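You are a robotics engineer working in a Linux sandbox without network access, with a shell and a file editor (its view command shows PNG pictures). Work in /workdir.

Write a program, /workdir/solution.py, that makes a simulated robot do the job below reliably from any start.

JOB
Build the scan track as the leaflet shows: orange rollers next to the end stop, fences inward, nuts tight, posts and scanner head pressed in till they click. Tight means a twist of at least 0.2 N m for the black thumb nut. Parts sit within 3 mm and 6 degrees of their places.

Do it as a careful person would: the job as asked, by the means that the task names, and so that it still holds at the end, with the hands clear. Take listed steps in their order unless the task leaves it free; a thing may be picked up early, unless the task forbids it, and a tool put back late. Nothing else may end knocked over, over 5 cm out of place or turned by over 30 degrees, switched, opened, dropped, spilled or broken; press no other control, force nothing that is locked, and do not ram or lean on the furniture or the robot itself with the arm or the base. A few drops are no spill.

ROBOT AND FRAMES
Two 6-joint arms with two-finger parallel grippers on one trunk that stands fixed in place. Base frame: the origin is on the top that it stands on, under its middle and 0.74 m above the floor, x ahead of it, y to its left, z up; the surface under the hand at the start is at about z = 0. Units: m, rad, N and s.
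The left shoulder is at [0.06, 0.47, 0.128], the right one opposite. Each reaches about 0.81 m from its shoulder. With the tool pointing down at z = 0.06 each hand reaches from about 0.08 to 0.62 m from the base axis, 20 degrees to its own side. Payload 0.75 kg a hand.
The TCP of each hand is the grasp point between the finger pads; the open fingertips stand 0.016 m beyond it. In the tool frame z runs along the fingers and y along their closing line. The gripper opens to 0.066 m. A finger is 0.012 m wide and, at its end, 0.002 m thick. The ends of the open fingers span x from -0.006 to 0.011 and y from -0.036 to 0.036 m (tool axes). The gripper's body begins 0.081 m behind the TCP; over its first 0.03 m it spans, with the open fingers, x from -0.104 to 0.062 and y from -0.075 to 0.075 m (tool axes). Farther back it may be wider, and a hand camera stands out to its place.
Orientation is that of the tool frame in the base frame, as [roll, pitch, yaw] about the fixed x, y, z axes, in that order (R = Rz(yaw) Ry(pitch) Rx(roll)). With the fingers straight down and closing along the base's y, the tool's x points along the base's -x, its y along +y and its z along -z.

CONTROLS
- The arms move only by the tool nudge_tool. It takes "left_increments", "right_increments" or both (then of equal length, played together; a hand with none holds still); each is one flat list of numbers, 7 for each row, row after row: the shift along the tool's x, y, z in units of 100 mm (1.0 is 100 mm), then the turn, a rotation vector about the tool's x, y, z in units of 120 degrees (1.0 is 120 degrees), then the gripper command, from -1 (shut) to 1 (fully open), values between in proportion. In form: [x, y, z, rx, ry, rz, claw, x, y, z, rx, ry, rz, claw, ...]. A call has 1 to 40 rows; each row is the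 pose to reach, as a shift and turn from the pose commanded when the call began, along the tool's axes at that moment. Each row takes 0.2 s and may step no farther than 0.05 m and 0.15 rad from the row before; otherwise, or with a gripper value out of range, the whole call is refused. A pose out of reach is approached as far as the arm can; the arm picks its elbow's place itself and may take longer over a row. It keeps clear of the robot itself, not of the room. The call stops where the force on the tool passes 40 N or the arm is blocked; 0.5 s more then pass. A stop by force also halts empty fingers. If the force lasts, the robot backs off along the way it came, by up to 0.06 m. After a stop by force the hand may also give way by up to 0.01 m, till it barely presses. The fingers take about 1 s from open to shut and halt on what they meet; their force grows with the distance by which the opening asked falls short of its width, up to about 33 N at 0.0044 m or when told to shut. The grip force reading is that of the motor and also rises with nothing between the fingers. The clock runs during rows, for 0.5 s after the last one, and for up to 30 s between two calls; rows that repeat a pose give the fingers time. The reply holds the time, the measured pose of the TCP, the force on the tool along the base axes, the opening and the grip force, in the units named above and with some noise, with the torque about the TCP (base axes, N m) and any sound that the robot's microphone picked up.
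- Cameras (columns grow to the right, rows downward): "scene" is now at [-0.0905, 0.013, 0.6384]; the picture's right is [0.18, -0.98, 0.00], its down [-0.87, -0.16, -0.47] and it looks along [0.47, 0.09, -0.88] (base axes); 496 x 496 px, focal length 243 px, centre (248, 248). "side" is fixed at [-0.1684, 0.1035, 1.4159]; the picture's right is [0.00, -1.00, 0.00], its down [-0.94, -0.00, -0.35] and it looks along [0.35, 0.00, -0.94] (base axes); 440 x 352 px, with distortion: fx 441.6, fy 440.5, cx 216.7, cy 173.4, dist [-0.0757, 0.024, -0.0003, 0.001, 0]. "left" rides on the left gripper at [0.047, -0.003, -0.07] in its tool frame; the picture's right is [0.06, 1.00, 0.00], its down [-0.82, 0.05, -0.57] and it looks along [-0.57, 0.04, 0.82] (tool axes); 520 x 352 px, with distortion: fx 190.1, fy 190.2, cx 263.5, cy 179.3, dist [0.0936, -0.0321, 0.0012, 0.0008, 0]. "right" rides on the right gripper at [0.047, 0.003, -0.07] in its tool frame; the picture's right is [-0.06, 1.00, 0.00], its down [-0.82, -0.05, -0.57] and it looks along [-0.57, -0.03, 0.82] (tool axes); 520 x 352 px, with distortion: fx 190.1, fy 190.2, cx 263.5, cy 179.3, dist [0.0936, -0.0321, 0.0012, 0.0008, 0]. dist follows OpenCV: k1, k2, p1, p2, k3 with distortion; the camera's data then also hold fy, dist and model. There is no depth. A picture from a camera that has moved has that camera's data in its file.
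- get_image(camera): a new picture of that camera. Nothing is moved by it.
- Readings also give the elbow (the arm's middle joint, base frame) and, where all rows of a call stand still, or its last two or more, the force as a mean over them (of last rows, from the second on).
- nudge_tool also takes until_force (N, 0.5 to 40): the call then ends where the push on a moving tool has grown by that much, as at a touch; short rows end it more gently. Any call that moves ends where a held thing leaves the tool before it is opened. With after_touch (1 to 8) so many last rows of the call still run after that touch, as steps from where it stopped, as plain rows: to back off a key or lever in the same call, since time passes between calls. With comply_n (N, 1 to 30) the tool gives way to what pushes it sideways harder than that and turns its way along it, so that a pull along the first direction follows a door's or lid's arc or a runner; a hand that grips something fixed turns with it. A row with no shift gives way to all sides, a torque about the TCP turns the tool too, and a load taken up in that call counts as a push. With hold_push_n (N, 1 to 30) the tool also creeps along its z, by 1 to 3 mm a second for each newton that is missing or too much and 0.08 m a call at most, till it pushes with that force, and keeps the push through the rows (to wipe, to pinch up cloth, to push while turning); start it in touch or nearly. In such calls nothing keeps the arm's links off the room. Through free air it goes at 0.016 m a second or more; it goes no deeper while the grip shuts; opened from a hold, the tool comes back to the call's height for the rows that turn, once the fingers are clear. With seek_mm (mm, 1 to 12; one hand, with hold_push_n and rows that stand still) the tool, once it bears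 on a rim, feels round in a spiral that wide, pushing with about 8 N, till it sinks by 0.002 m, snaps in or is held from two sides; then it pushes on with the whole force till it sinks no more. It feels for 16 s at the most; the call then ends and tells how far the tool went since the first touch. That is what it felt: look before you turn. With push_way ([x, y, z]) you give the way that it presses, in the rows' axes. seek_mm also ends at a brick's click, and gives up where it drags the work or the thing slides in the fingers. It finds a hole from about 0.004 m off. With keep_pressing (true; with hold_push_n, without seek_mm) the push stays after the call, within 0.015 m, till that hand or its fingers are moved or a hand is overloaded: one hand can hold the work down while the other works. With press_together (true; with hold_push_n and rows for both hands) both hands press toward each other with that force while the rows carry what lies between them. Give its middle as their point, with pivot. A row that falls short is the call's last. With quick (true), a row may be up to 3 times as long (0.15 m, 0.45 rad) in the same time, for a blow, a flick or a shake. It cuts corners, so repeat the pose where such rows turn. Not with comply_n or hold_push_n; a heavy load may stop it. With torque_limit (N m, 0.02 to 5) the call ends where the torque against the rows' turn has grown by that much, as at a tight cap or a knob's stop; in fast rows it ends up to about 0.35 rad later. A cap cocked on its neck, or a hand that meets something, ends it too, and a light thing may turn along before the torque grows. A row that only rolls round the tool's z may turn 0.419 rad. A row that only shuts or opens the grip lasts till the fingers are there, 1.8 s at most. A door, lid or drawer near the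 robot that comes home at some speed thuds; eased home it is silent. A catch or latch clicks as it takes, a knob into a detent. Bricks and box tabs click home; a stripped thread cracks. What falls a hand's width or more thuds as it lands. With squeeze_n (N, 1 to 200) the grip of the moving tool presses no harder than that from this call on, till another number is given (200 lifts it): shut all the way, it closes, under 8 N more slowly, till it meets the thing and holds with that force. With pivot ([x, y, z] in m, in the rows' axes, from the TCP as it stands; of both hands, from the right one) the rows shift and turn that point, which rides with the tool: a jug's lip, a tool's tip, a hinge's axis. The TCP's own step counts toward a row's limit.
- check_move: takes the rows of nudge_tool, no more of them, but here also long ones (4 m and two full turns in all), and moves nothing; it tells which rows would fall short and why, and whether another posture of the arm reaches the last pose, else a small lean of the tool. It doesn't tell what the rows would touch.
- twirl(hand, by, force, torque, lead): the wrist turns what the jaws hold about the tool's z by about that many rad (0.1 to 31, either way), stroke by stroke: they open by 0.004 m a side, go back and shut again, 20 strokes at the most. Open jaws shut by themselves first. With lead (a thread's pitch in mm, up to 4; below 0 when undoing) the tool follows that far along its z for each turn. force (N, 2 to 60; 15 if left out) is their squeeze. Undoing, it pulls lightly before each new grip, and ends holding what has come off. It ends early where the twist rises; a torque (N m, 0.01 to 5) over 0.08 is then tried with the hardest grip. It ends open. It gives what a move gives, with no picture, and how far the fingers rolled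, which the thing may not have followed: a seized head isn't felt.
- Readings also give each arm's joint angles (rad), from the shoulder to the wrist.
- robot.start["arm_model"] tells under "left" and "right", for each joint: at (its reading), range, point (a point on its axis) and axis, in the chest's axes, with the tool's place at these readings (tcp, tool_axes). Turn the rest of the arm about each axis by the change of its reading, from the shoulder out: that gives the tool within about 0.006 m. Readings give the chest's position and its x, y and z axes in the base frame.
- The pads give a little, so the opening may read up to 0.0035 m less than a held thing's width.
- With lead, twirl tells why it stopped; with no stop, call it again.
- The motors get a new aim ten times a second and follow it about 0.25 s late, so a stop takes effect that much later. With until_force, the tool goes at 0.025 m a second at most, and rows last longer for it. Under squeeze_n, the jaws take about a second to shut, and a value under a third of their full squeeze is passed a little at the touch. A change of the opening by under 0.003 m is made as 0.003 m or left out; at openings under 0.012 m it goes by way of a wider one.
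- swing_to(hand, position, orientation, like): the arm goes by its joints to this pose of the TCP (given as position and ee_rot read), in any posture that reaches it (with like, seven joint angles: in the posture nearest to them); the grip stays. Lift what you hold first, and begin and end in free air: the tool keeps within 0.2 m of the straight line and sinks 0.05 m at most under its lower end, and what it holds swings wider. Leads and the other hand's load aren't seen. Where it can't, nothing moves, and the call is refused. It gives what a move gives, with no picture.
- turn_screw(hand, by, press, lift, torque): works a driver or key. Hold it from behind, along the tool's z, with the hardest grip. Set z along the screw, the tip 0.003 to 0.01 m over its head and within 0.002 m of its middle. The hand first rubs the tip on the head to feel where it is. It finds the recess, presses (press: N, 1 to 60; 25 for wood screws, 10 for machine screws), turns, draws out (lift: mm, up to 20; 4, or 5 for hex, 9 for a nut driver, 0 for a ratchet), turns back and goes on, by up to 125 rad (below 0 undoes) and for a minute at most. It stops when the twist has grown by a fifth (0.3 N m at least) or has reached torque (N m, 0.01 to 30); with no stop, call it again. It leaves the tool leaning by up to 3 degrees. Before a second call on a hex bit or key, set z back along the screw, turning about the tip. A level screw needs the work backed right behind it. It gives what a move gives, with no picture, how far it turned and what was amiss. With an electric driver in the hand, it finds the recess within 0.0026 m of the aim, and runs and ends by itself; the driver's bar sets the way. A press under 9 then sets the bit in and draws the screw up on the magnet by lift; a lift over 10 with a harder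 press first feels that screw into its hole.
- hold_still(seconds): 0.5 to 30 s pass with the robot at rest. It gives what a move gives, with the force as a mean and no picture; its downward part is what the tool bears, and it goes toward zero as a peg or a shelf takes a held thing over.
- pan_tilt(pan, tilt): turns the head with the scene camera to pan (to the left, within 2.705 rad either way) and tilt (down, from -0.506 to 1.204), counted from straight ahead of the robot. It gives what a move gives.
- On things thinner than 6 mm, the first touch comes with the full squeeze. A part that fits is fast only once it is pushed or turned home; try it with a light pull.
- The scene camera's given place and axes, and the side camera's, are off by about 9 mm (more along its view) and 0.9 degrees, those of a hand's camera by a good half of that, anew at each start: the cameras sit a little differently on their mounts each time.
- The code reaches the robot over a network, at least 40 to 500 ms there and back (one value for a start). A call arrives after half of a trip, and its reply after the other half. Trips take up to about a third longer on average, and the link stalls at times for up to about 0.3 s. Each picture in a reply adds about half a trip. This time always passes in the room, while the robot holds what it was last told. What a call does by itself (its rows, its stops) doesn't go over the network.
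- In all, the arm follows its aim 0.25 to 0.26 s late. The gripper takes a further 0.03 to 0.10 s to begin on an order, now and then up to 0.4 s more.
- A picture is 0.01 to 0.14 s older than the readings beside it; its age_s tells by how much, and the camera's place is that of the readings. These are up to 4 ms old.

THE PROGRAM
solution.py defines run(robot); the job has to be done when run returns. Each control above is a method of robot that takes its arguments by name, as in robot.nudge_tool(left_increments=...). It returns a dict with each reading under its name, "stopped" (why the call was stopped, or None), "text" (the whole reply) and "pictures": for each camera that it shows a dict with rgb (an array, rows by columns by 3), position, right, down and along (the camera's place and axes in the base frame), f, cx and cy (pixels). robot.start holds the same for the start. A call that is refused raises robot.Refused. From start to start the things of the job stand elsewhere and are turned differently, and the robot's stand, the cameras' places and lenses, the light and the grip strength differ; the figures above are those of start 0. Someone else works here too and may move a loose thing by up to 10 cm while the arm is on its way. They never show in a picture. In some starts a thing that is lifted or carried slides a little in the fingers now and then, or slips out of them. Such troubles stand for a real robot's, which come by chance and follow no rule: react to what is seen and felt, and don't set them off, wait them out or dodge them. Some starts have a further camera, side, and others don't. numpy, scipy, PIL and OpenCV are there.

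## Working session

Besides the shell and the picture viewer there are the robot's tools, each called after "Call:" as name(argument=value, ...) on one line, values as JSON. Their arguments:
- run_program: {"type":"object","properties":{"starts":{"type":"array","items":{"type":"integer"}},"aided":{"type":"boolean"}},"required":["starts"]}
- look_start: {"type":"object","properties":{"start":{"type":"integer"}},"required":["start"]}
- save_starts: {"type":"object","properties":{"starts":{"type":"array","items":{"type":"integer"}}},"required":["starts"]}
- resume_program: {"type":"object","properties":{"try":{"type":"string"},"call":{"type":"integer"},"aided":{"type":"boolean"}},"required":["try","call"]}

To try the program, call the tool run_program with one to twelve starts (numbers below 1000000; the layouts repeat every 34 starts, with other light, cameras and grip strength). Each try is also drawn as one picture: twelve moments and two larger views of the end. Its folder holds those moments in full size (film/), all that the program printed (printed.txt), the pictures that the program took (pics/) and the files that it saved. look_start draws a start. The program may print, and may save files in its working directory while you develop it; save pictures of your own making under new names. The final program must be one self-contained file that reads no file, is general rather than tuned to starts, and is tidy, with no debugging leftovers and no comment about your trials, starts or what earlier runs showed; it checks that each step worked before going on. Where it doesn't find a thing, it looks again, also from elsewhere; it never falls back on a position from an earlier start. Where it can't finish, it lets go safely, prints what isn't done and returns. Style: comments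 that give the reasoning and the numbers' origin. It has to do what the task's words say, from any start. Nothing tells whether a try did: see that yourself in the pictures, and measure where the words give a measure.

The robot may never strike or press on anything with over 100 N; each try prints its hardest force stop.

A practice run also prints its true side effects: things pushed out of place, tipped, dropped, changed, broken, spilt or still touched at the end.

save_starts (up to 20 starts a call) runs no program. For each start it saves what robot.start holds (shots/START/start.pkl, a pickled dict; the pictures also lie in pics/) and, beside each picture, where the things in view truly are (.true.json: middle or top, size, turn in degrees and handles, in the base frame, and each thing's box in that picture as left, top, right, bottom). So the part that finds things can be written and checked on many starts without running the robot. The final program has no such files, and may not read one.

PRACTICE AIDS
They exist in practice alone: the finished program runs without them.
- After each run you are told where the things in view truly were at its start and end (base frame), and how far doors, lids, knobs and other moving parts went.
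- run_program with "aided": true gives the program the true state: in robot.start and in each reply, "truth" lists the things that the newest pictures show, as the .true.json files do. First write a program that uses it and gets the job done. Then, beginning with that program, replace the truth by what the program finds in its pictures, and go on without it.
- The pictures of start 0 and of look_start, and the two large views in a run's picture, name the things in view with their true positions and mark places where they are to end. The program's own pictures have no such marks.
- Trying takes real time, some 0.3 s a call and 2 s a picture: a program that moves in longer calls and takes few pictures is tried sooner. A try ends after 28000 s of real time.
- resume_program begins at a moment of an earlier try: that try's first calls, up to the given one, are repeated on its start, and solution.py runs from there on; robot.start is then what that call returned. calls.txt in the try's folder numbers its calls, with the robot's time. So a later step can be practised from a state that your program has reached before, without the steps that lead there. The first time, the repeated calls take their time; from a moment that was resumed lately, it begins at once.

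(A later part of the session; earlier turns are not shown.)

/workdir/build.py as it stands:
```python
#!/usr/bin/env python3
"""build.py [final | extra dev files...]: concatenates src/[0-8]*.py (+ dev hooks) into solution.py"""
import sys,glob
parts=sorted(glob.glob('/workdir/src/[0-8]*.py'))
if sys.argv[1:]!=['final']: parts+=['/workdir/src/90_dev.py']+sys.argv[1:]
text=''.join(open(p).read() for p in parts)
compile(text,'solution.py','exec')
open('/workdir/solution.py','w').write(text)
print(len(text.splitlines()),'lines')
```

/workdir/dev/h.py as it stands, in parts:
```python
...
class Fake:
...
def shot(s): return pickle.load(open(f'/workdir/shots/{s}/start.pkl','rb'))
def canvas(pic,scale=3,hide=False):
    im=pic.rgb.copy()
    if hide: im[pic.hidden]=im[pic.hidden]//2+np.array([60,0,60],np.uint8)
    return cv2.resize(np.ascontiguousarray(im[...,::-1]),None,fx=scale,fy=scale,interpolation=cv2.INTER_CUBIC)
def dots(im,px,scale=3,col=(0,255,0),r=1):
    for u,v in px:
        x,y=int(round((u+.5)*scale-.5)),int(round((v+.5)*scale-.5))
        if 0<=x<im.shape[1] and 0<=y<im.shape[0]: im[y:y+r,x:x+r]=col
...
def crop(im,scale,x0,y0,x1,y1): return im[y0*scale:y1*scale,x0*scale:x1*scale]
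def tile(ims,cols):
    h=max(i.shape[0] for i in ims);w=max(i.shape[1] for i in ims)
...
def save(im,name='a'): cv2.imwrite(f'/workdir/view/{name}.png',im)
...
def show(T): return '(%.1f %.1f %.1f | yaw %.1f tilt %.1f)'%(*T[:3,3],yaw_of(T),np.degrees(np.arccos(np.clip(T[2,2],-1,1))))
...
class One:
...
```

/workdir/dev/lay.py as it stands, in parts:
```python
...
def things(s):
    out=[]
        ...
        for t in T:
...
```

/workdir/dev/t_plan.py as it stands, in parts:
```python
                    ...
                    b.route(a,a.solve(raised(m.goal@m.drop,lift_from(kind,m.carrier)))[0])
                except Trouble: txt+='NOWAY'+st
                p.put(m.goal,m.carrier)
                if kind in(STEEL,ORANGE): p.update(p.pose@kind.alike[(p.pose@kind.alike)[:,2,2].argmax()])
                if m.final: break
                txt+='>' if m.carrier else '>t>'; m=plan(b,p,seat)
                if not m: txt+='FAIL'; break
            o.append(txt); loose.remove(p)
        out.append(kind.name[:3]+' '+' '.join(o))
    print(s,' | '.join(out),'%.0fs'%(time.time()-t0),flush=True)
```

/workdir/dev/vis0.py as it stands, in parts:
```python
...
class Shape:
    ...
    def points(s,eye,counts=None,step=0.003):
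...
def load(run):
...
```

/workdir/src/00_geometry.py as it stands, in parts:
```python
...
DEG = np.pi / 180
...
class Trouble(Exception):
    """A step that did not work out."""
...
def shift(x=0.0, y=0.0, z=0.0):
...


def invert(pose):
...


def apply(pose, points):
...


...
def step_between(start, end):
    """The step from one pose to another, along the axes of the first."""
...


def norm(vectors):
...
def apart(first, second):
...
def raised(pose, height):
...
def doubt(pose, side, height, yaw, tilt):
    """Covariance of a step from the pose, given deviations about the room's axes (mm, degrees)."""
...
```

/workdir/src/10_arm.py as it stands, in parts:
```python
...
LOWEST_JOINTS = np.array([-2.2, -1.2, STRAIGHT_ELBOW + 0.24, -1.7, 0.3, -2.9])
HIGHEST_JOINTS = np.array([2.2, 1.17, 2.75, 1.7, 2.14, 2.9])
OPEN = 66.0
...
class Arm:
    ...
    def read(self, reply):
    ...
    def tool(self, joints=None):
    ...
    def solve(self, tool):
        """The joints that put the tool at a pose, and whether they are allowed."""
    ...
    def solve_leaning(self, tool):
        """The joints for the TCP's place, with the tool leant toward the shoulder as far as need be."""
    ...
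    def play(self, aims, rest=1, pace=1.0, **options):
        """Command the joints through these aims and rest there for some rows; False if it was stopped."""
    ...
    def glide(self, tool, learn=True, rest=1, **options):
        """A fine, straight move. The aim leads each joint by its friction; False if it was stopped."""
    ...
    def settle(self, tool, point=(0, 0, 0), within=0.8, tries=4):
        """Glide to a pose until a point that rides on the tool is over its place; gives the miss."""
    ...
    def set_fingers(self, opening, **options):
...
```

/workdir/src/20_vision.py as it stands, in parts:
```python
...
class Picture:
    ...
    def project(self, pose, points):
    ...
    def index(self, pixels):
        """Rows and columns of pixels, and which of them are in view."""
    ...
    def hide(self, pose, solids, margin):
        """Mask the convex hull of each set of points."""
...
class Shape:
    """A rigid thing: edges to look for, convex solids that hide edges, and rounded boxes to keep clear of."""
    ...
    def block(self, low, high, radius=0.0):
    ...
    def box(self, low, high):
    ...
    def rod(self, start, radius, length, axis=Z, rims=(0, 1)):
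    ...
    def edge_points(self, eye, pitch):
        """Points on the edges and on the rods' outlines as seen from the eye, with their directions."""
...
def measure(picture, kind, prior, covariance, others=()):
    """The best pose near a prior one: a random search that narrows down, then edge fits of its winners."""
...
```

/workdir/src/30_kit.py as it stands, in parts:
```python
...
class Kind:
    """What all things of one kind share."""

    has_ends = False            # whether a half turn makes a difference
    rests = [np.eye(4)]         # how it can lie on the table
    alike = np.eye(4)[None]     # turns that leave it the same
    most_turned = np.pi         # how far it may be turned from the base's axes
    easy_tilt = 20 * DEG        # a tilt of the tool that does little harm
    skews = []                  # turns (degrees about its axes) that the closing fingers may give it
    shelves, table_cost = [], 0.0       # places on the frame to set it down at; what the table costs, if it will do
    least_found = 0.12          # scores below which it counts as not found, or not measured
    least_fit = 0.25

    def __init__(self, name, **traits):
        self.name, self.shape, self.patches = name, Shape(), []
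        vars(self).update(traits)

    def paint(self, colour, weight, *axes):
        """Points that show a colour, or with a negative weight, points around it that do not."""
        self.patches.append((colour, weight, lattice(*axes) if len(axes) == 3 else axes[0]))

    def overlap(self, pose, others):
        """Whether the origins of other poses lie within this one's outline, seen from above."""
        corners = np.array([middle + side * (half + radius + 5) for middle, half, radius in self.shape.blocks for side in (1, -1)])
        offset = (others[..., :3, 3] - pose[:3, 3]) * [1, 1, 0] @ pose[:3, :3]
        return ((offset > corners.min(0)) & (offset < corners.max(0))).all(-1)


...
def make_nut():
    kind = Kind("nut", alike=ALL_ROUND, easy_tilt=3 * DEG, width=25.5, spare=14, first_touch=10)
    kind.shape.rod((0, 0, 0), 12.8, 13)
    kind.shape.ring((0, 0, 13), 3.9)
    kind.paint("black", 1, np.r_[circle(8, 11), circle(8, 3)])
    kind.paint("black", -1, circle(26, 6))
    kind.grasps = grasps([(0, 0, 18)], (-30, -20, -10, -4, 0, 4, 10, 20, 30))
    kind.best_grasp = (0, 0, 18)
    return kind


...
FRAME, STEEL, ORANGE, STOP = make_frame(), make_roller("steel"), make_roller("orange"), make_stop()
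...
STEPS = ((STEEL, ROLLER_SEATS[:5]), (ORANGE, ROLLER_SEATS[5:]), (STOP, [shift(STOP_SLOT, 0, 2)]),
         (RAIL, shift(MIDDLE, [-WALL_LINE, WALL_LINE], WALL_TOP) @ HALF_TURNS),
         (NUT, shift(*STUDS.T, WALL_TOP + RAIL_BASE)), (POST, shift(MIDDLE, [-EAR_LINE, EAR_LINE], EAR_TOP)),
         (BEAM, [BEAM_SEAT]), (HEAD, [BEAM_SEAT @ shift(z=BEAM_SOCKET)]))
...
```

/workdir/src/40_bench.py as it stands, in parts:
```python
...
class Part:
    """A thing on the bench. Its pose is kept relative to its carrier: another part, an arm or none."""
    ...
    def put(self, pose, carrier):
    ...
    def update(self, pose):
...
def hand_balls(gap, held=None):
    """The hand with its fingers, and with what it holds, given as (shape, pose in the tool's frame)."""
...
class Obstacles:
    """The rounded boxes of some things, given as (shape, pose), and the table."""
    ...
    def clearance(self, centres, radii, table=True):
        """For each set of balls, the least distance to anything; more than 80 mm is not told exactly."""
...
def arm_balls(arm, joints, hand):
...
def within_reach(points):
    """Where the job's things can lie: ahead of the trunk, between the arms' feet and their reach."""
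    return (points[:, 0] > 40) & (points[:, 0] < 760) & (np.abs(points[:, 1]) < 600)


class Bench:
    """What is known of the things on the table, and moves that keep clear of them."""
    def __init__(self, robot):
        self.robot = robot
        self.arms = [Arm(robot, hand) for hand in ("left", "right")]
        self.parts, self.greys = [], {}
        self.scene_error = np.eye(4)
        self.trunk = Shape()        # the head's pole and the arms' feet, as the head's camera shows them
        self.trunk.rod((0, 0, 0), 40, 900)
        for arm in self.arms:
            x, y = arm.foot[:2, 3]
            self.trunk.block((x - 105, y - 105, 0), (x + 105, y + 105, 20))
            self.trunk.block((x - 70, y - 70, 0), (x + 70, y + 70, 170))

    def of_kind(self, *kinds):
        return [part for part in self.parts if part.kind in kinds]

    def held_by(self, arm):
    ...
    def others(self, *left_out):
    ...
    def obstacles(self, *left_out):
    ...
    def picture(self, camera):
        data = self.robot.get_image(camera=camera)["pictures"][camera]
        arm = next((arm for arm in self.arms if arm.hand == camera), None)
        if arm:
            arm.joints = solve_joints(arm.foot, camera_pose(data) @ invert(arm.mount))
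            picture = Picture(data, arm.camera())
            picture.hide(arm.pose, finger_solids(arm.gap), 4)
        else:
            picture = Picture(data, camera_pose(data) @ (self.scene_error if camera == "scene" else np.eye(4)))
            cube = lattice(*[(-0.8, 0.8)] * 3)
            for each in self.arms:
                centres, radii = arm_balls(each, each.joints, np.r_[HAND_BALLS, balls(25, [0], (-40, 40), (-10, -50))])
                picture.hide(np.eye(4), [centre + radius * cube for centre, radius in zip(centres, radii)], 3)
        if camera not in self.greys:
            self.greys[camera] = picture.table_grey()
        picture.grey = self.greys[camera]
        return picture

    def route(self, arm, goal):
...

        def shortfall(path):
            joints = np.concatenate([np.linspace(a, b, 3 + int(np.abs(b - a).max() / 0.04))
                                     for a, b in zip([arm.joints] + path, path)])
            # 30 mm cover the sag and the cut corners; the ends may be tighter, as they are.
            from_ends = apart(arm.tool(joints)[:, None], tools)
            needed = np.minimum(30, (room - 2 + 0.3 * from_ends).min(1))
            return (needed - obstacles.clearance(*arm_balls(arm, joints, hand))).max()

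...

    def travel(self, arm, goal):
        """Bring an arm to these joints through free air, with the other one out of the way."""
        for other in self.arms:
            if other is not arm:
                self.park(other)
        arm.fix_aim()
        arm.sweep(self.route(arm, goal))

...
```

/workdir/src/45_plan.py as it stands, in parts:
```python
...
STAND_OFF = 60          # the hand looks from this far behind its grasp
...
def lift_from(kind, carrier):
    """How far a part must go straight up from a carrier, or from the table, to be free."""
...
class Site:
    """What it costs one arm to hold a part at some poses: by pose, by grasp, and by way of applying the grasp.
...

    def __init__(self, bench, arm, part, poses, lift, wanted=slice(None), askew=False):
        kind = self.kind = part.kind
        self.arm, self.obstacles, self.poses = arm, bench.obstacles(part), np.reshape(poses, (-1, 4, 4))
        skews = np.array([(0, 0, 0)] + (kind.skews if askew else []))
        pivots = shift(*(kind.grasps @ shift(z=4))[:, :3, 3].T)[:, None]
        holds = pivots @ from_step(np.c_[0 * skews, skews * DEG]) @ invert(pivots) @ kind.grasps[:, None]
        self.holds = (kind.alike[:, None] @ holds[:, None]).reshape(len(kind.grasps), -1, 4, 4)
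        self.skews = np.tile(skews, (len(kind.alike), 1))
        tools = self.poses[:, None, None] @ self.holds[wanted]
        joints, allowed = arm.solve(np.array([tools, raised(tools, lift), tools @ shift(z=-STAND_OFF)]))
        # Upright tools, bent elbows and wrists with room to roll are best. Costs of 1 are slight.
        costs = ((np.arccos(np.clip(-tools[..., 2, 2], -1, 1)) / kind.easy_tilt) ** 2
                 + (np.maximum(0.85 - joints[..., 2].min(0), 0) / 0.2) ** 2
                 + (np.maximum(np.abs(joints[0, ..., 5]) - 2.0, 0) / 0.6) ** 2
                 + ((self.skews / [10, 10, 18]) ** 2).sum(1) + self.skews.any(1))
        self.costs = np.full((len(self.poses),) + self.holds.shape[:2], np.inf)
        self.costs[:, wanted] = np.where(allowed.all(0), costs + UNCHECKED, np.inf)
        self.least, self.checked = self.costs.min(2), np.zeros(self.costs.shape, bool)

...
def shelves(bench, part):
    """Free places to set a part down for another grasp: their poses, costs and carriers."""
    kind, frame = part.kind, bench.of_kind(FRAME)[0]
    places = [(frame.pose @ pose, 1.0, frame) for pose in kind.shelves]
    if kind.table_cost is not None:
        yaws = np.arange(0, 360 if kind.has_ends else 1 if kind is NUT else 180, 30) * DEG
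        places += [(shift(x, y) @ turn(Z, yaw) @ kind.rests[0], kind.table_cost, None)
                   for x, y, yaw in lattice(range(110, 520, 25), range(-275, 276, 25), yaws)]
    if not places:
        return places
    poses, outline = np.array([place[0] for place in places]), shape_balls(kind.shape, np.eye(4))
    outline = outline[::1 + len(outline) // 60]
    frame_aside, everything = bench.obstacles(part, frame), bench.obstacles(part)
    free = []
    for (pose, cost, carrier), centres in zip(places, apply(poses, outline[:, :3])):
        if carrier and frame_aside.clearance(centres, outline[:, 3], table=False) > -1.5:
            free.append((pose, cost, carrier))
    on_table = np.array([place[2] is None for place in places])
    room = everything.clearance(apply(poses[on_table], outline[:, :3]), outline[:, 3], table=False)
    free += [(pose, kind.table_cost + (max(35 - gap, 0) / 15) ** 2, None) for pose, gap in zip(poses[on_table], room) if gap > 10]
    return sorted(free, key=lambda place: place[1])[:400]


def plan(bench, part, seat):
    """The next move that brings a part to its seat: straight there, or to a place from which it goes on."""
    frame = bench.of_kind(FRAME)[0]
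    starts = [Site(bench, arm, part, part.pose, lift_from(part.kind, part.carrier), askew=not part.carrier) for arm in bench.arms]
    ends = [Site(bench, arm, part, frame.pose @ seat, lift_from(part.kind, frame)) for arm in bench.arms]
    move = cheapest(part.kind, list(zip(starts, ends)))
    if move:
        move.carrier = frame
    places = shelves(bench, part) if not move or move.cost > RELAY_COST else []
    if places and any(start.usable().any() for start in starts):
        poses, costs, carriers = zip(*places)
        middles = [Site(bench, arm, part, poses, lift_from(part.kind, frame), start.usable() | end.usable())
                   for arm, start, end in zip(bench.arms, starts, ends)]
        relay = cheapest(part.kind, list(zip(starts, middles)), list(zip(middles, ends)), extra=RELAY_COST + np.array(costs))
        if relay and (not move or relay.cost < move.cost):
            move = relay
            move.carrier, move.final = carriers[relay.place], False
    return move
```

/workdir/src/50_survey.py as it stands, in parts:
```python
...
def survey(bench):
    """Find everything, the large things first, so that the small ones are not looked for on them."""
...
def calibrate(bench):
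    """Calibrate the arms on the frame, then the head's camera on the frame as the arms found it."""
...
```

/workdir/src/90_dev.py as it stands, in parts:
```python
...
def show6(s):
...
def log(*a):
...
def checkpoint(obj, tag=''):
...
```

```bash
cd /workdir && export OMP_NUM_THREADS=1 K=end,rai,nut,bea; (timeout 550 python3 dev/t_plan.py $(seq 0 16) > /tmp/a.txt 2>&1 & timeout 550 python3 dev/t_plan.py $(seq 17 33) > /tmp/b.txt 2>&1; wait; cat /tmp/a.txt /tmp/b.txt | sed 's/R10(0,0)>t>L0/rl/g')
```

```text
0 end R13(20,20)>t>L0NOWAYb | rai L1 L1 | nut L0 L3 rlNOWAYb rl | bea R11(35,35) 6s
1 end R19(33,30)~>t>L0NOWAYb | rai L0 L3 | nut L3 L0 L0 L0 | bea L4 3s
2 end R1 | rai R1 R18(25,20)~>t>R1 | nut rl rl R0 R1 | bea R1 5s
3 end R0 | rai L1 L4~ | nut rl rl R0 R0 | bea rlNOWAYb 6s
4 end R0 | rai R5(18,15)~ L22(29,25)~>t>L3NOWAYb | nut rl rl R0 R0 | bea R3 6s
5 end R0 | rai L0 L12(20,0)~ | nut rl rl R1 R2 | bea R9(35,35) 4s
6 end R1 | rai L3 L8(21,5)~ | nut rl rl R1 R0 | bea rlNOWAYb 5s
7 end R0 | rai L4~ R20(25,20)~>t>L1 | nut rl rl R0 R1 | bea R4(25,25) 5s
8 end R0 | rai R0 R3 | nut R10(0,0)NOWAYb>t>L0 R4(4,4) R0 R1 | bea R0 2s
9 end R2 | rai L3 R1 | nut R13(0,0)NOWAYb>t>L1NOWAYa R5(4,4) R1 FAIL | bea R0 3s
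10 end R1 | rai L0 L3 | nut L0NOWAYa L6(4,4) L6(4,4) R0 | bea rlNOWAYa 3s
11 end R0 | rai L0 L2~ | nut L6(4,4) rl R1 R0 | bea R12(0,0)>t>L0NOWAYa 5s
12 end R0 | rai R1 L4(11,5)~ | nut R14(0,0)NOWAYb>t>L1NOWAYa R14(0,0)NOWAYb>t>L1NOWAYa R0 R28(10,10) | bea R1 6s
13 end rl | rai L0 L2~ | nut R12(0,0)>t>L1 R12(0,0)>t>L1 R0 R2 | bea R6(25,25) 4s
14 end R0 | rai R5(18,15)~ R18(25,20)~>t>R1 | nut rl rl R0 R1 | bea R1 4s
15 end R0 | rai R1 L16(22,20)~>t>L0 | nut rl rl R0 R1 | bea R2 5s
16 end R4~ | rai L1 L3~ | nut L1NOWAYb L2 R12(0,0)>t>L2 R5(4,4) | bea R12(0,0)>t>L1NOWAYb 5s
17 end R0 | rai L1 L6(18,10)~ | nut R11(0,0)>t>L1 R11(0,0)>t>L1 R0 R0 | bea R5(25,25) 3s
18 end R0 | rai R1 R6(16,5)~ | nut rl R5(4,4) R0 R0 | bea R0 2s
19 end R14(10,0)NOWAYb>t>L0NOWAYb | rai L0 L2 | nut L0 L0 L0 rlNOWAYb | bea L5(15,15) 4s
20 end R1 | rai R3 L20(29,25)~>t>L1 | nut rl rl R0 R1 | bea R4(25,25) 6s
21 end R0 | rai R2 L16(22,20)~>t>L0 | nut rl rl R0 R0 | bea R3 5s
22 end R0 | rai L3 L21(29,25)~>t>L1 | nut rl rl R0 R0 | bea R4 5s
23 end R9(20,20) | rai R0 R1 | nut R0 R1 R0 R0 | bea R0 2s
24 end R6(19,15)~ | rai L0 L3~ | nut L3 rl R12(0,0)>t>L2 R2 | bea rlNOWAYb 5s
25 end R0 | rai L0 L3 | nut L4(4,4) rl R5(4,4) R0 | bea rlNOWAYa 4s
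26 end R3 | rai L2 L11(21,5)~ | nut L5(4,4) rl R2 R0 | bea R6(30,30) 3s
27 end R0 | rai R4 R18(27,25)~>t>R1 | nut rl rl R0 R0 | bea R1 4s
28 end R0 | rai R2 R6(11,5)~ | nut rl R1 R0 R4(4,4) | bea R0 2s
29 end R0 | rai L0 L1 | nut rl rl R0 R0 | bea rlNOWAYa 6s
30 end R1 | rai L5(22,20)~ L14(20,0)~ | nut rl rl R0 R0 | bea rlNOWAYb 6s
31 end R2 | rai L2 L16(21,5)~ | nut L0 rl R3 R7(4,4) | bea R12(0,0)>t>L1NOWAYa 6s
32 end R3 | rai R1 R19(25,20)~>t>R1 | nut rl R8(4,4) R0 R2 | bea R0 4s
33 end R2 | rai L1 L3~ | nut rl rl R7(4,4) R0 | bea rlNOWAYa 4s
```

```bash
cd /workdir && python3 - <<'EOF'
p='/workdir/dev/t_plan.py'; s=open(p).read()
s=s.replace("except Trouble: txt+='NOWAY'+st","""except Trouble:
                    txt+='NOWAY'+st
                    if os.environ.get('V'):
                        goal=j if st=='a' else a.solve(raised(m.goal@m.drop,lift_from(kind,m.carrier)))[0]; held=b.held_by(a); hand=hand_balls(a.gap,held and (kind.shape,held.local)); J=np.linspace(a.joints,goal,12)
                        print(kind.name,st,a.hand,show(a.tool()),show(a.tool(goal)),a.joints,goal,held and held.kind.name)
                        for q in b.parts+[None]:
                            if q is held and q: continue
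                            c=Obstacles([(q.kind.shape,q.pose) if q else (b.trunk,np.eye(4))]).clearance(*arm_balls(a,J,hand),False)
                            if c.min()<15: print('   ',q.kind.name if q else 'trunk',c.round())
                        print('   top',[a.solve_leaning(raised(t,60)) for t in a.tool(J[[0,-1]])])""")
open(p,'w').write(s)
EOF
export OMP_NUM_THREADS=1 K=end,rai,nut,bea V=1; python3 dev/t_plan.py 10 9 0 | cut -c1-220
```

```text
nut a left (344.0 557.8 235.3 | yaw -162.8 tilt 179.5) (107.0 87.0 78.0 | yaw 84.0 tilt 180.0) [ 0.3  -0.2   1.75  0.    1.6   0.  ] [-1.45  0.19  1.83 -0.    1.13  0.23] None
   top [array([ 0.3 , -0.18,  1.52, -0.  ,  1.8 , -0.  ]), array([-1.45,  0.12,  1.7 , -0.  ,  1.32,  0.23])]
beam a left (344.0 557.8 235.3 | yaw -162.8 tilt 179.5) (110.0 -75.0 78.0 | yaw 90.0 tilt 180.0) [ 0.3  -0.2   1.75  0.    1.6   0.  ] [-1.48  0.75  0.9  -0.    1.49  0.09] None
    post [80. 80. 80. 80. 80. 77. 16.  2. 68. 80. 80. 80.]
    trunk [80. 80. 80. 80. 80. 80. 80. 80. 80. 80. 74. 13.]
   top [array([ 0.3 , -0.18,  1.52, -0.  ,  1.8 , -0.  ]), array([-1.48,  0.76,  0.68, -0.  ,  1.7 ,  0.09])]
10 end R1 | rai L0 L3 | nut L0NOWAYa L6(4,4) L6(4,4) R0 | bea R10(0,0)>t>L0NOWAYa 3s
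nut b right (14.0 -248.0 41.0 | yaw -24.0 tilt 180.0) (110.0 25.0 41.0 | yaw -150.0 tilt 180.0) [ 1.78 -0.22  2.47  0.    0.89 -0.95] [ 1.47  0.58  1.33 -0.    1.23  0.95] nut
    frame [80. 80. 80. 80. 80. 80. 72. 54. 40. 24. 15. 19.]
    trunk [ 68.  80.  62.  21. -12. -36. -20. -36. -44. -40.  -4.   9.]
   top [array([ 1.78, -0.35,  2.35,  0.  ,  1.14, -0.95]), array([ 1.47,  0.53,  1.22, -0.  ,  1.4 ,  0.95])]
nut a left (343.9 557.9 235.4 | yaw -162.8 tilt 179.5) (110.0 25.0 78.0 | yaw -150.0 tilt 180.0) [ 0.3  -0.2   1.75  0.    1.6   0.  ] [-1.46  0.38  1.54  0.    1.22 -1.98] None
    trunk [80. 80. 80. 80. 80. 80. 80. 80. 80. 80. 78.  9.]
   top [array([ 0.3 , -0.18,  1.52, -0.  ,  1.8 , -0.  ]), array([-1.46,  0.32,  1.42,  0.  ,  1.4 , -1.98])]
9 end R2 | rai L3 R1 | nut R13(0,0)NOWAYb>t>L1NOWAYa R5(4,4) R1 FAIL | bea R0 3s
end stop b left (117.5 -62.0 79.0 | yaw 60.0 tilt 180.0) (66.0 211.0 114.0 | yaw 90.0 tilt 180.0) [-1.46  0.69  1.   -0.    1.45  0.63] [-1.55 -0.26  2.22 -0.    1.18  0.02] end stop
    trunk [ 13.   1. -14. -24. -24. -11.  -5.  -7.   4.  23.  47.  73.]
   top [array([-1.46,  0.68,  0.82, -0.  ,  1.64,  0.63]), array([-1.55, -0.31,  2.06, -0.  ,  1.39,  0.02])]
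nut b left (110.0 -75.0 41.0 | yaw 180.0 tilt 180.0) (130.0 120.0 91.0 | yaw 0.0 tilt 180.0) [-1.48  0.77  0.98  0.    1.39 -1.48] [-1.37  0.08  1.92 -0.    1.14  1.77] nut
    trunk [22. 24. 20. 24.  3.  5.  5. 19.  3.  2. 18. 56.]
   top [array([-1.48,  0.75,  0.83,  0.  ,  1.56, -1.48]), array([-1.37,  0.02,  1.79, -0.  ,  1.33,  1.77])]
0 end R13(20,20)>t>L0NOWAYb | rai L1 L1 | nut L0 L3 R10(0,0)>t>L0NOWAYb R10(0,0)>t>L0 | bea R11(35,35) 6s
```

```bash
cd /workdir && cat > dev/t5.py <<'EOF'
from h import *
N=np.array([[s]+t['centre'][:2] for s in range(34) for t in things(s) if 'nut' in t['name']])*[1,1000,1000]
print(N[np.argsort(N[:,1])[:14]].astype(int).tolist()); print(N[np.argsort(norm(N[:,1:]-[60,-470]))[:5]].astype(int).tolist(), N[np.argsort(norm(N[:,1:]))[:5]].astype(int).tolist(), N[:,2].min(),N[:,1].max())
print([ (s,len([t for t in things(s) if 'nut' in t['name']])) for s in range(34) if len([t for t in things(s) if 'nut' in t['name']])!=4])
ims=[]
for s,c,box in((9,'scene',(150,230,496,470)),(0,'side',(30,170,410,352))):
    st=shot(s); b=Bench(Fake(st)); b.robot=One(st); pic=b.picture(c); im=canvas(pic,3)
    for m,h,r in b.trunk.blocks:
        sh=Shape(); sh.box(m-h-r,np.minimum(m+h+r,[999,999,400])); P,_=sh.edge_points(np.zeros(3),4); dots(im,pic.project(np.eye(4),P),3,r=2)
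    ims.append(crop(im,3,*box))
save(tile(ims,1))
EOF
python3 dev/t5.py
```

```text
[[12, -2, -320], [9, 14, -248], [8, 24, -299], [12, 25, -204], [3, 68, -257], [14, 70, -134], [25, 84, -196], [19, 98, -56], [28, 98, -328], [10, 107, 87], [7, 109, -146], [29, 110, -257], [7, 112, -323], [18, 113, -248]]
[[9, 152, -381], [28, 98, -328], [12, 175, -369], [7, 112, -323], [12, -2, -320]] [[19, 98, -56], [10, 107, 87], [1, 150, 8], [14, 70, -134], [16, 159, -3]] -437.0 421.0
[]
```

View /workdir/view/a.png

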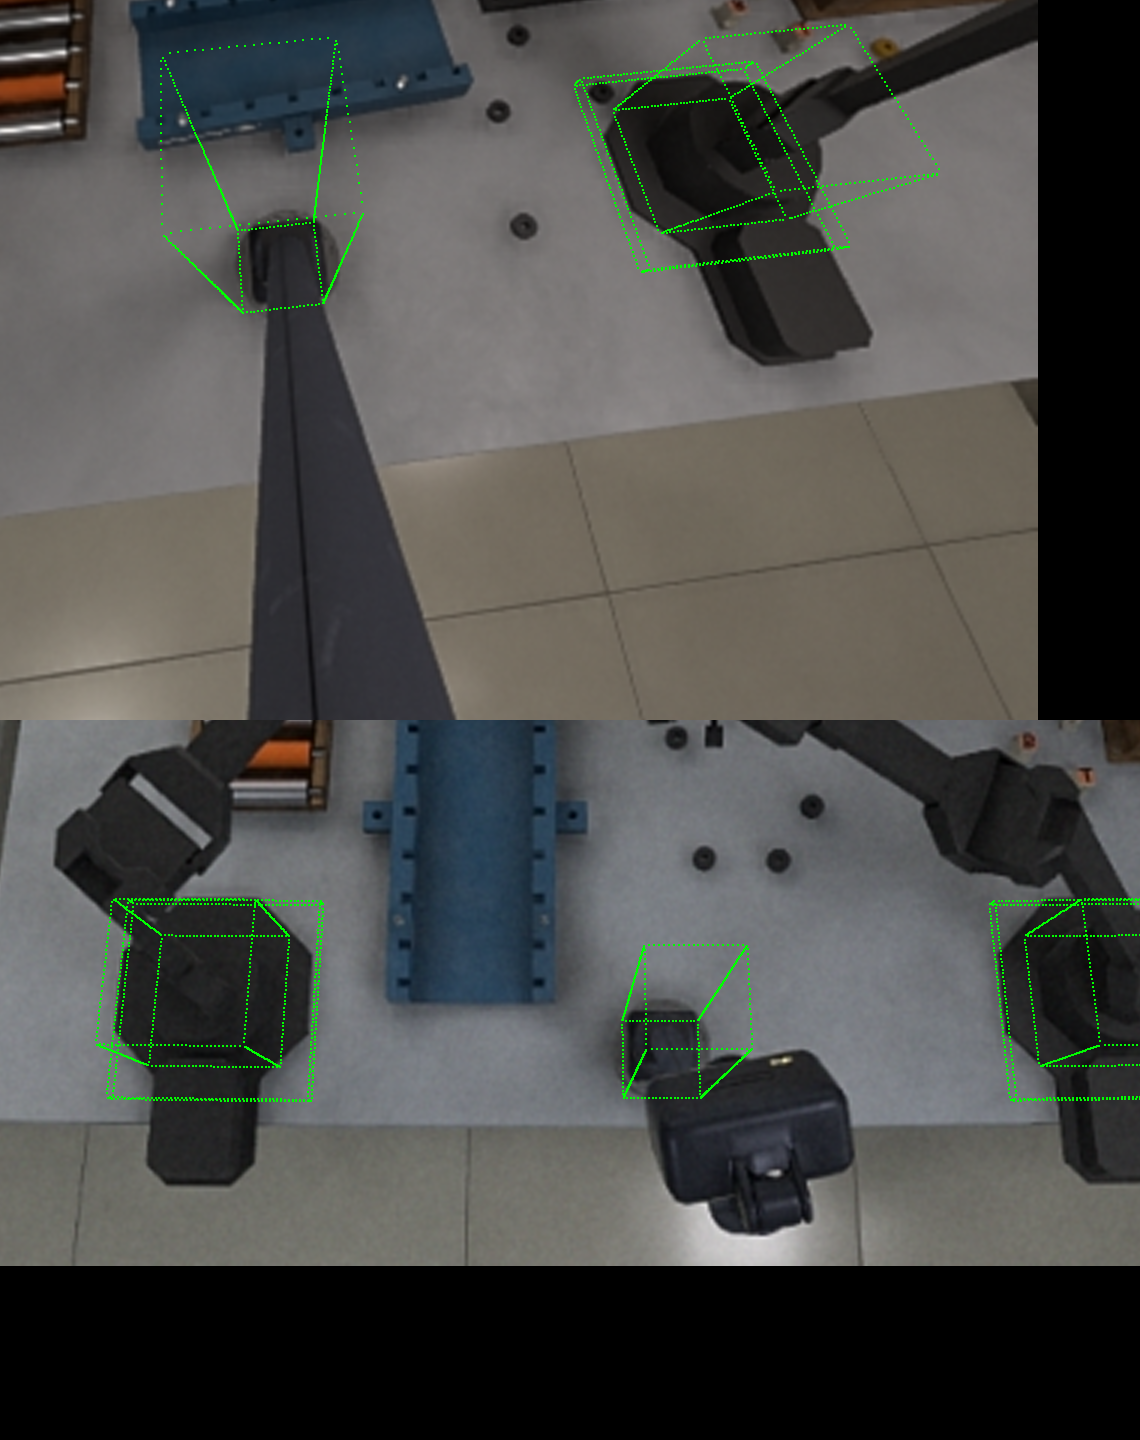

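```bash
cd /workdir && python3 - <<'EOF'
p='/workdir/src/40_bench.py'; s=open(p).read()
a=s.index('        self.trunk = Shape()'); b=s.index('    def of_kind')
s=s[:a]+'''        # The head's pole, which leans back, and the arms' feet, as the pictures show them.
        self.trunk = Shape()
        self.trunk.rod((0, 0, -45), 45, 90)
        for z in range(60, 600, 80):
            self.trunk.block((-0.2 * z - 30, -22, z - 55), (-0.2 * z + 30, 22, z + 55), 15)
        for arm in self.arms:
            for half, height in (((102, 45), 20), ((45, 102), 20), ((76, 76), 20)):
                self.trunk.box(np.r_[arm.foot[:2, 3] - half, 0], np.r_[arm.foot[:2, 3] + half, height])
            self.trunk.rod(np.r_[arm.foot[:2, 3], -70], 70, 260)

'''+s[b:]
s=s.replace("(points[:, 0] > 40)","(points[:, 0] > -70)")
s=s.replace('''            for each in self.arms:
                centres''','''            picture.hide(np.eye(4), [middle + (half + 0.8 * radius) * cube / 0.8 for middle, half, radius in self.trunk.blocks
                                     if middle[2] < 50], 0)
            for each in self.arms:
                centres''')
a=s.index('        def shortfall(path):'); b=s.index('    def travel')
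s=s[:a]+'''        def shortfalls(path):
            """By how much a path misses the clearance it should have, and the clearance it must have."""
            joints = np.concatenate([np.linspace(a, b, 3 + int(np.abs(b - a).max() / 0.04))
                                     for a, b in zip([arm.joints] + path, path)])
            clear = obstacles.clearance(*arm_balls(arm, joints, hand))
            # 30 mm cover the sag and the cut corners well; the ends may be tighter, as they are.
            from_ends = apart(arm.tool(joints)[:, None], tools)
            return [(np.minimum(most, (room - 2 + slope * from_ends).min(1)) - clear).max() for most, slope in ((30, 0.3), (12, 0.1))]

        def paths():
            yield [goal]
            climbs = []
            for lift in (0, 35, 70, 110, 160, 220):
                tops = [arm.solve_leaning(raised(tool, tools[:, 2, 3].max() + lift - tool[2, 3])) for tool in tools]
                if all(top is not None for top in tops):
                    climbs.append(tops)
                    yield tops + [goal]
            random = np.random.default_rng(0)
            for _ in range(60 if climbs else 0):
                up, down = climbs[random.integers(len(climbs))]
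                via = up + random.uniform(size=6) * (down - up) + random.normal(size=6) * [0.25, 0.25, 0.25, 0.1, 0.2, 0.6]
                yield [up, np.clip(via, LOWEST_JOINTS, HIGHEST_JOINTS), down, goal]

        tried = []
        for path in paths():
            wished, needed = shortfalls(path)
            if wished <= 0:
                return path
            if needed <= 0:
                tried.append((wished + 0.1 * len(tried), path))
        if not tried:
            raise Trouble(f"no clear way for the {arm.hand} arm")
        return min(tried, key=lambda entry: entry[0])[1]

'''+s[b:]
open(p,'w').write(s)
p='/workdir/src/45_plan.py'; s=open(p).read()
s=s.replace("range(110, 520, 25)","range(150, 520, 25)")
open(p,'w').write(s)
EOF
python3 -c "
import pickle;st=pickle.load(open('/workdir/shots/0/start.pkl','rb'));m=st['arm_model']['right'];print(m['range'],m['at'])"
export OMP_NUM_THREADS=1 K=end,rai,nut,bea,pos,sca; unset V; (timeout 550 python3 dev/t_plan.py $(seq 0 16) > /tmp/a.txt 2>&1 & timeout 550 python3 dev/t_plan.py $(seq 17 33) > /tmp/b.txt 2>&1; wait; cat /tmp/a.txt /tmp/b.txt | sed 's/R10(0,0)>t>L0/rl/g' | grep -E "NOWAY|FAIL|Error|^(9|12|28) ")
```

```text
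[[-3.05433, 3.05433], [-1.81514, 1.22173], [0.0, 0.0], [0.03491, 3.10669], [-3.05433, 3.05433], [-1.8326, 2.19911], [-3.05433, 3.05433]] [1.08804, 0.57352, 0.0, 0.59324, 0.00367, 1.99735, 1.07984]
9 end R2 | rai L3 R1 | nut R18(0,0)>t>L4 R5(4,4) R1 R24(10,10) | pos R0 R0 | bea R0 | sca R1 3s
12 end R0 | rai R1 L4(11,5)~ | nut R16(0,0)>t>L4(4,4) R16(0,0)>t>L4(4,4) R0 R0 | pos R0 R1 | bea R1 | sca R1 4s
28 end R0 | rai R2 R6(11,5)~ | nut rl R1 R0 R4 | pos R0 R0 | bea R0 | sca R1 3s
```

```bash
cd /workdir && python3 - <<'EOF'
p='/workdir/src/45_plan.py'; s=open(p).read()
s=s.replace("wanted=slice(None), askew=False):","wanted=slice(None), askew=False, easy_tilt=20 * DEG):").replace("/ kind.easy_tilt) ** 2","/ easy_tilt) ** 2")
s=s.replace("ends = [Site(bench, arm, part, frame.pose @ seat, lift_from(part.kind, frame)) for arm in bench.arms]","ends = [Site(bench, arm, part, frame.pose @ seat, lift_from(part.kind, frame), easy_tilt=part.kind.easy_tilt) for arm in bench.arms]")
open(p,'w').write(s)
p='/workdir/src/30_kit.py'; s=open(p).read()
s=s.replace("easy_tilt=3 * DEG","easy_tilt=1.1 * DEG").replace("# a tilt of the tool that does little harm","# a tilt of the tool that does little harm at its seat")
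open(p,'w').write(s)
EOF
cat > src/60_job.py <<'EOF'


# ----------------------------------------------------------------------------------- the job

class Job:
    def __init__(self, robot):
        self.robot, self.bench = robot, Bench(robot)

    @property
    def frame(self):
        return self.bench.of_kind(FRAME)[0]

    def see(self, picture, part, covariance):
        """Measure a part near its known pose, and keep the result if the picture bears it out."""
        fit = measure(picture, part.kind, part.pose, covariance, self.bench.others(part))
        if fit.score < part.kind.least_fit:
            return False
        part.update(fit.pose)
        return True

    def see_frame(self, picture):
        return self.see(picture, self.frame, doubt(self.frame.pose, 1.0, 0.5, 0.3, 0.1))

    def approach(self, part, seat):
        """Go and look at a part from just behind its grasp, until it lies where the plan has it."""
        for _ in range(4):
            move = plan(self.bench, part, seat)
            if not move:
                raise Trouble(f"no hand can take the {part.kind.name} to its seat")
            log('PLAN', part.kind.name, move.arm.hand, 'cost %.1f' % move.cost, 'final', move.final, show(part.pose @ move.pick), show(move.goal @ move.drop))
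            arm, tool = move.arm, part.pose @ move.pick
            arm.opening = OPEN
            self.bench.travel(arm, arm.solve(tool @ shift(z=-STAND_OFF))[0])
            if not self.see(self.bench.picture(arm.hand), part, doubt(part.pose, 5, 1.5, 2.5, 0.7)):
                raise Trouble(f"the {part.kind.name} is not where it was")
            step = step_between(tool, part.pose @ move.pick)
            if norm(step[:3]) < 12 and norm(step[3:]) < 6 * DEG:
                return move
        raise Trouble(f"the {part.kind.name} does not stay put")

    def pick(self, part, move):
        arm, tool, kind = move.arm, part.pose @ move.pick, part.kind
        arm.opening = move.opening
        for back in (30, 10, 0):
            miss = arm.settle(tool @ shift(z=-back), within=1.5, tries=2)
            log('  pick', back, miss, arm.force)
        arm.set_fingers(0)
        log('  closed', arm.gap, arm.reply[arm.hand + '_finger_force'], show6(step_between(tool, arm.pose)), arm.force)
        if not -4.5 < arm.gap - kind.width < 4:
            raise Trouble(f"the fingers missed the {kind.name}")
        lift = lift_from(kind, part.carrier)
        part.put(arm.pose @ invert(move.grasp), arm)
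        arm.glide(raised(arm.pose, lift))
        log('  lifted', arm.gap, arm.force)

    def sight_seat(self, part, move):
        """Carry the part over its goal and measure it and the frame there; gives the tool's pose at the goal."""
        arm, kind = move.arm, part.kind
        goal = Part(kind, move.goal, None, move.carrier)
        self.bench.travel(arm, arm.solve(raised(move.goal @ move.drop, lift_from(kind, move.carrier)))[0])
        picture = self.bench.picture(arm.hand)
        axes = np.kron(np.eye(2), part.local[:3, :3].T)
        axes[:3, 3:] = part.local[:3, :3].T @ np.cross(part.local[:3, 3], np.eye(3))
        if not self.see(picture, part, axes @ np.diag(np.square([2, 0.8, 2, 1 * DEG, 3 * DEG, 0.8 * DEG])) @ axes.T):
            raise Trouble(f"the {kind.name} is not seen in the fingers")
        if move.carrier:
            self.see_frame(picture)
        tools = goal.pose @ kind.alike @ invert(part.local)
        return goal.pose, tools[norm(step_between(arm.pose, tools)[:, 3:]).argmin()]

    def lower(self, part, arm, tool, touch):
        """Lower a part in steps short enough to press only lightly on what it meets; gives the height left."""
        point = part.local[:3, 3]
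        for height in (touch + 9, touch + 4):
            miss = arm.settle(raised(tool, height), point, tries=1 if height > touch + 5 else 3)
            log('  over', height, miss, show6(step_between(raised(tool, height), arm.pose)))
        for height in np.linspace(touch - 1, -4, int(np.ceil((touch + 3) / 6)) + 1):
            free = arm.glide(raised(tool, height), learn=False)
            miss = (apply(arm.pose, point[None]) - apply(tool, point[None]))[0]
            log('  down %.1f' % height, miss, arm.force)
            if not free or miss[2] - height > 3:
                break
        return miss[2]

    def let_go(self, part, arm, pose, carrier):
        arm.play([arm.joints + arm.lead.mean(0)])
        arm.set_fingers(part.kind.width + part.kind.spare)
        part.put(pose, carrier)
        arm.glide(arm.pose @ shift(z=-30))
        arm.opening = OPEN
        arm.glide(arm.pose @ shift(z=30 - STAND_OFF))

    def fit(self, part, seat):
        for _ in range(3):
            move = self.approach(part, seat)
            self.pick(part, move)
            goal, tool = self.sight_seat(part, move)
            left = self.lower(part, move.arm, tool, part.kind.first_touch if move.carrier else 2)
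            if move.final:
                self.fasten(part, move.arm, tool)
            self.let_go(part, move.arm, goal, move.carrier)
            picture = self.bench.picture(move.arm.hand)
            if move.carrier:
                self.see_frame(picture)
            self.see(picture, part, doubt(part.pose, 2, 2.5, 1.5, 1.5))
            if move.final:
                log('RESULT', part.kind.name, 'left %.1f' % left, show6(step_between(seat, part.local)))
                part.local, part.seated = seat, True
                return

    def fasten(self, part, arm, tool):
        pass

    def build(self, steps=STEPS):
        for kind, seats in steps:
            taken = [part.local for part in self.bench.of_kind(kind) if part.seated]
            seats = [seat for seat in seats if not any(apart(seat, other) < 1 for other in taken)]
            while seats:
                checkpoint(self, kind.name)
                loose = [part for part in self.bench.of_kind(kind) if not part.seated]
                # The far seats come first, while the hand can still lean in over the near ones.
                seat = seats.pop(np.argmax([apart(self.frame.pose @ seat, loose[0].pose) for seat in seats]))
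                moves = [plan(self.bench, part, seat) for part in loose]
                self.fit(loose[np.argmin([move.cost if move else np.inf for move in moves])], seat)


def run(robot):
    job = Job(robot)
    survey(job.bench)
    calibrate(job.bench)
    survey(job.bench)
    job.build(STEPS[:4])
    checkpoint(job, 'end')
EOF
python3 build.py
```

```text
1587 lines
```

Call:
run_program(starts=[0,2])

```text
start 0: the program ran to its end; ended at 411 s after 271 calls; force stops 0; side effects: none; picture: runs/010_start0/film.png
truly, at the start (base frame, m): track frame middle [0.235, 0.196, 0.03], turned -180.0 degrees; steel roller middle [0.278, 0.44, 0.024], turned 180.0 degrees; steel roller middle [0.368, 0.44, 0.024], turned 0.0 degrees; steel roller middle [0.416, 0.44, 0.024], turned 180.0 degrees; steel roller middle [0.506, 0.44, 0.024], turned 0.0 degrees; steel roller middle [0.554, 0.44, 0.024], turned 180.0 degrees; brake roller middle [0.322, 0.44, 0.024], turned 0.0 degrees; brake roller middle [0.46, 0.44, 0.024], turned 0.0 degrees; end stop middle [0.573, -0.184, 0.033], turned -1.0 degrees; guide rail middle [0.469, 0.107, 0.015], turned -86.0 degrees; guide rail middle [0.529, 0.113, 0.015], turned -88.0 degrees; arch beam middle [0.406, -0.198, 0.008], turned -84.0 degrees; black thumb nut middle [0.207, -0.054, 0.007], turned -62.0 degrees; black thumb nut middle [0.205, -0.135, 0.007], turned 141.0 degrees; black thumb nut middle [0.348, -0.028, 0.007], turned 139.0 degrees; black thumb nut middle [0.267, -0.176, 0.007], turned 81.0 degrees
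truly, at the end (base frame, m): track frame middle [0.235, 0.196, 0.03], turned -180.0 degrees; steel roller middle [0.395, 0.195, 0.038], turned -180.0 degrees; steel roller middle [0.297, 0.197, 0.038], turned 0.0 degrees; steel roller middle [0.346, 0.197, 0.038], turned -180.0 degrees; steel roller middle [0.251, 0.194, 0.038], turned 0.0 degrees; steel roller middle [0.202, 0.196, 0.038], turned -180.0 degrees; brake roller middle [0.154, 0.197, 0.038], turned 0.0 degrees; brake roller middle [0.105, 0.196, 0.038], turned 0.0 degrees; end stop middle [0.066, 0.196, 0.04], turned 0.0 degrees; guide rail middle [0.251, 0.271, 0.06], turned -180.0 degrees; guide rail middle [0.25, 0.119, 0.06], turned 0.0 degrees; arch beam middle [0.406, -0.198, 0.008], turned -84.0 degrees; black thumb nut middle [0.207, -0.054, 0.007], turned -62.0 degrees; black thumb nut middle [0.205, -0.135, 0.007], turned 141.0 degrees; black thumb nut middle [0.348, -0.028, 0.007], turned 139.0 degrees; black thumb nut middle [0.267, -0.176, 0.007], turned 81.0 degrees

start 2: the program ran to its end; ended at 396 s after 248 calls; force stops 0; side effects: none; picture: runs/010_start2/film.png
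truly, at the start (base frame, m): track frame middle [0.331, -0.05, 0.03], turned -98.0 degrees; steel roller middle [0.278, 0.24, 0.024], turned 180.0 degrees; steel roller middle [0.368, 0.24, 0.024], turned 0.0 degrees; steel roller middle [0.416, 0.24, 0.024], turned 180.0 degrees; steel roller middle [0.506, 0.24, 0.024], turned 0.0 degrees; steel roller middle [0.554, 0.24, 0.024], turned 180.0 degrees; brake roller middle [0.322, 0.24, 0.024], turned 0.0 degrees; brake roller middle [0.46, 0.24, 0.024], turned 0.0 degrees; end stop middle [0.615, -0.461, 0.033], turned 4.0 degrees; guide rail middle [0.519, -0.088, 0.015], turned -91.0 degrees; guide rail middle [0.566, -0.045, 0.015], turned -90.0 degrees; arch beam middle [0.412, -0.557, 0.008], turned 173.0 degrees; black thumb nut middle [0.223, -0.307, 0.007], turned 161.0 degrees; black thumb nut middle [0.391, -0.367, 0.007], turned 98.0 degrees; black thumb nut middle [0.32, -0.311, 0.007], turned 73.0 degrees; black thumb nut middle [0.292, -0.388, 0.007], turned 78.0 degrees
truly, at the end (base frame, m): track frame middle [0.331, -0.05, 0.03], turned -98.0 degrees; steel roller middle [0.334, -0.036, 0.038], turned 81.0 degrees; steel roller middle [0.34, 0.012, 0.038], turned 81.0 degrees; steel roller middle [0.349, 0.059, 0.038], turned -99.0 degrees; steel roller middle [0.355, 0.107, 0.038], turned 81.0 degrees; steel roller middle [0.325, -0.084, 0.038], turned -98.0 degrees; brake roller middle [0.312, -0.179, 0.038], turned -99.0 degrees; brake roller middle [0.318, -0.131, 0.038], turned 82.0 degrees; end stop middle [0.307, -0.218, 0.04], turned 82.0 degrees; guide rail middle [0.259, -0.024, 0.06], turned -98.0 degrees; guide rail middle [0.541, -0.044, 0.015], turned -87.0 degrees; arch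 beam middle [0.412, -0.557, 0.008], turned 173.0 degrees; black thumb nut middle [0.223, -0.307, 0.007], turned 161.0 degrees; black thumb nut middle [0.391, -0.367, 0.007], turned 98.0 degrees; black thumb nut middle [0.32, -0.311, 0.007], turned 73.0 degrees; black thumb nut middle [0.292, -0.388, 0.007], turned 78.0 degrees
~~~~~~~~^^^^^^^^^^^^^^^^^^^^^^^^^^^^^^^^^^^^^^^^^^^^^^^^^^^^^^^^^^^^^^^^^^^^^^^^^^^^^^^^^
  File "solution.py", line 1049, in travel
    arm.sweep(self.route(arm, goal))
    ~~~~~~~~~^^^^^^^^^^^^^^^^^^^^^^^
  File "solution.py", line 260, in sweep
    raise Trouble(f"the {self.hand} arm was stopped on its way: {self.reply['stopped']}")
<run_path>.Trouble: the right arm was stopped on its way: stopped in row 7 (right hand): the held thing left the tool; the commanded pose is now the measured one
```

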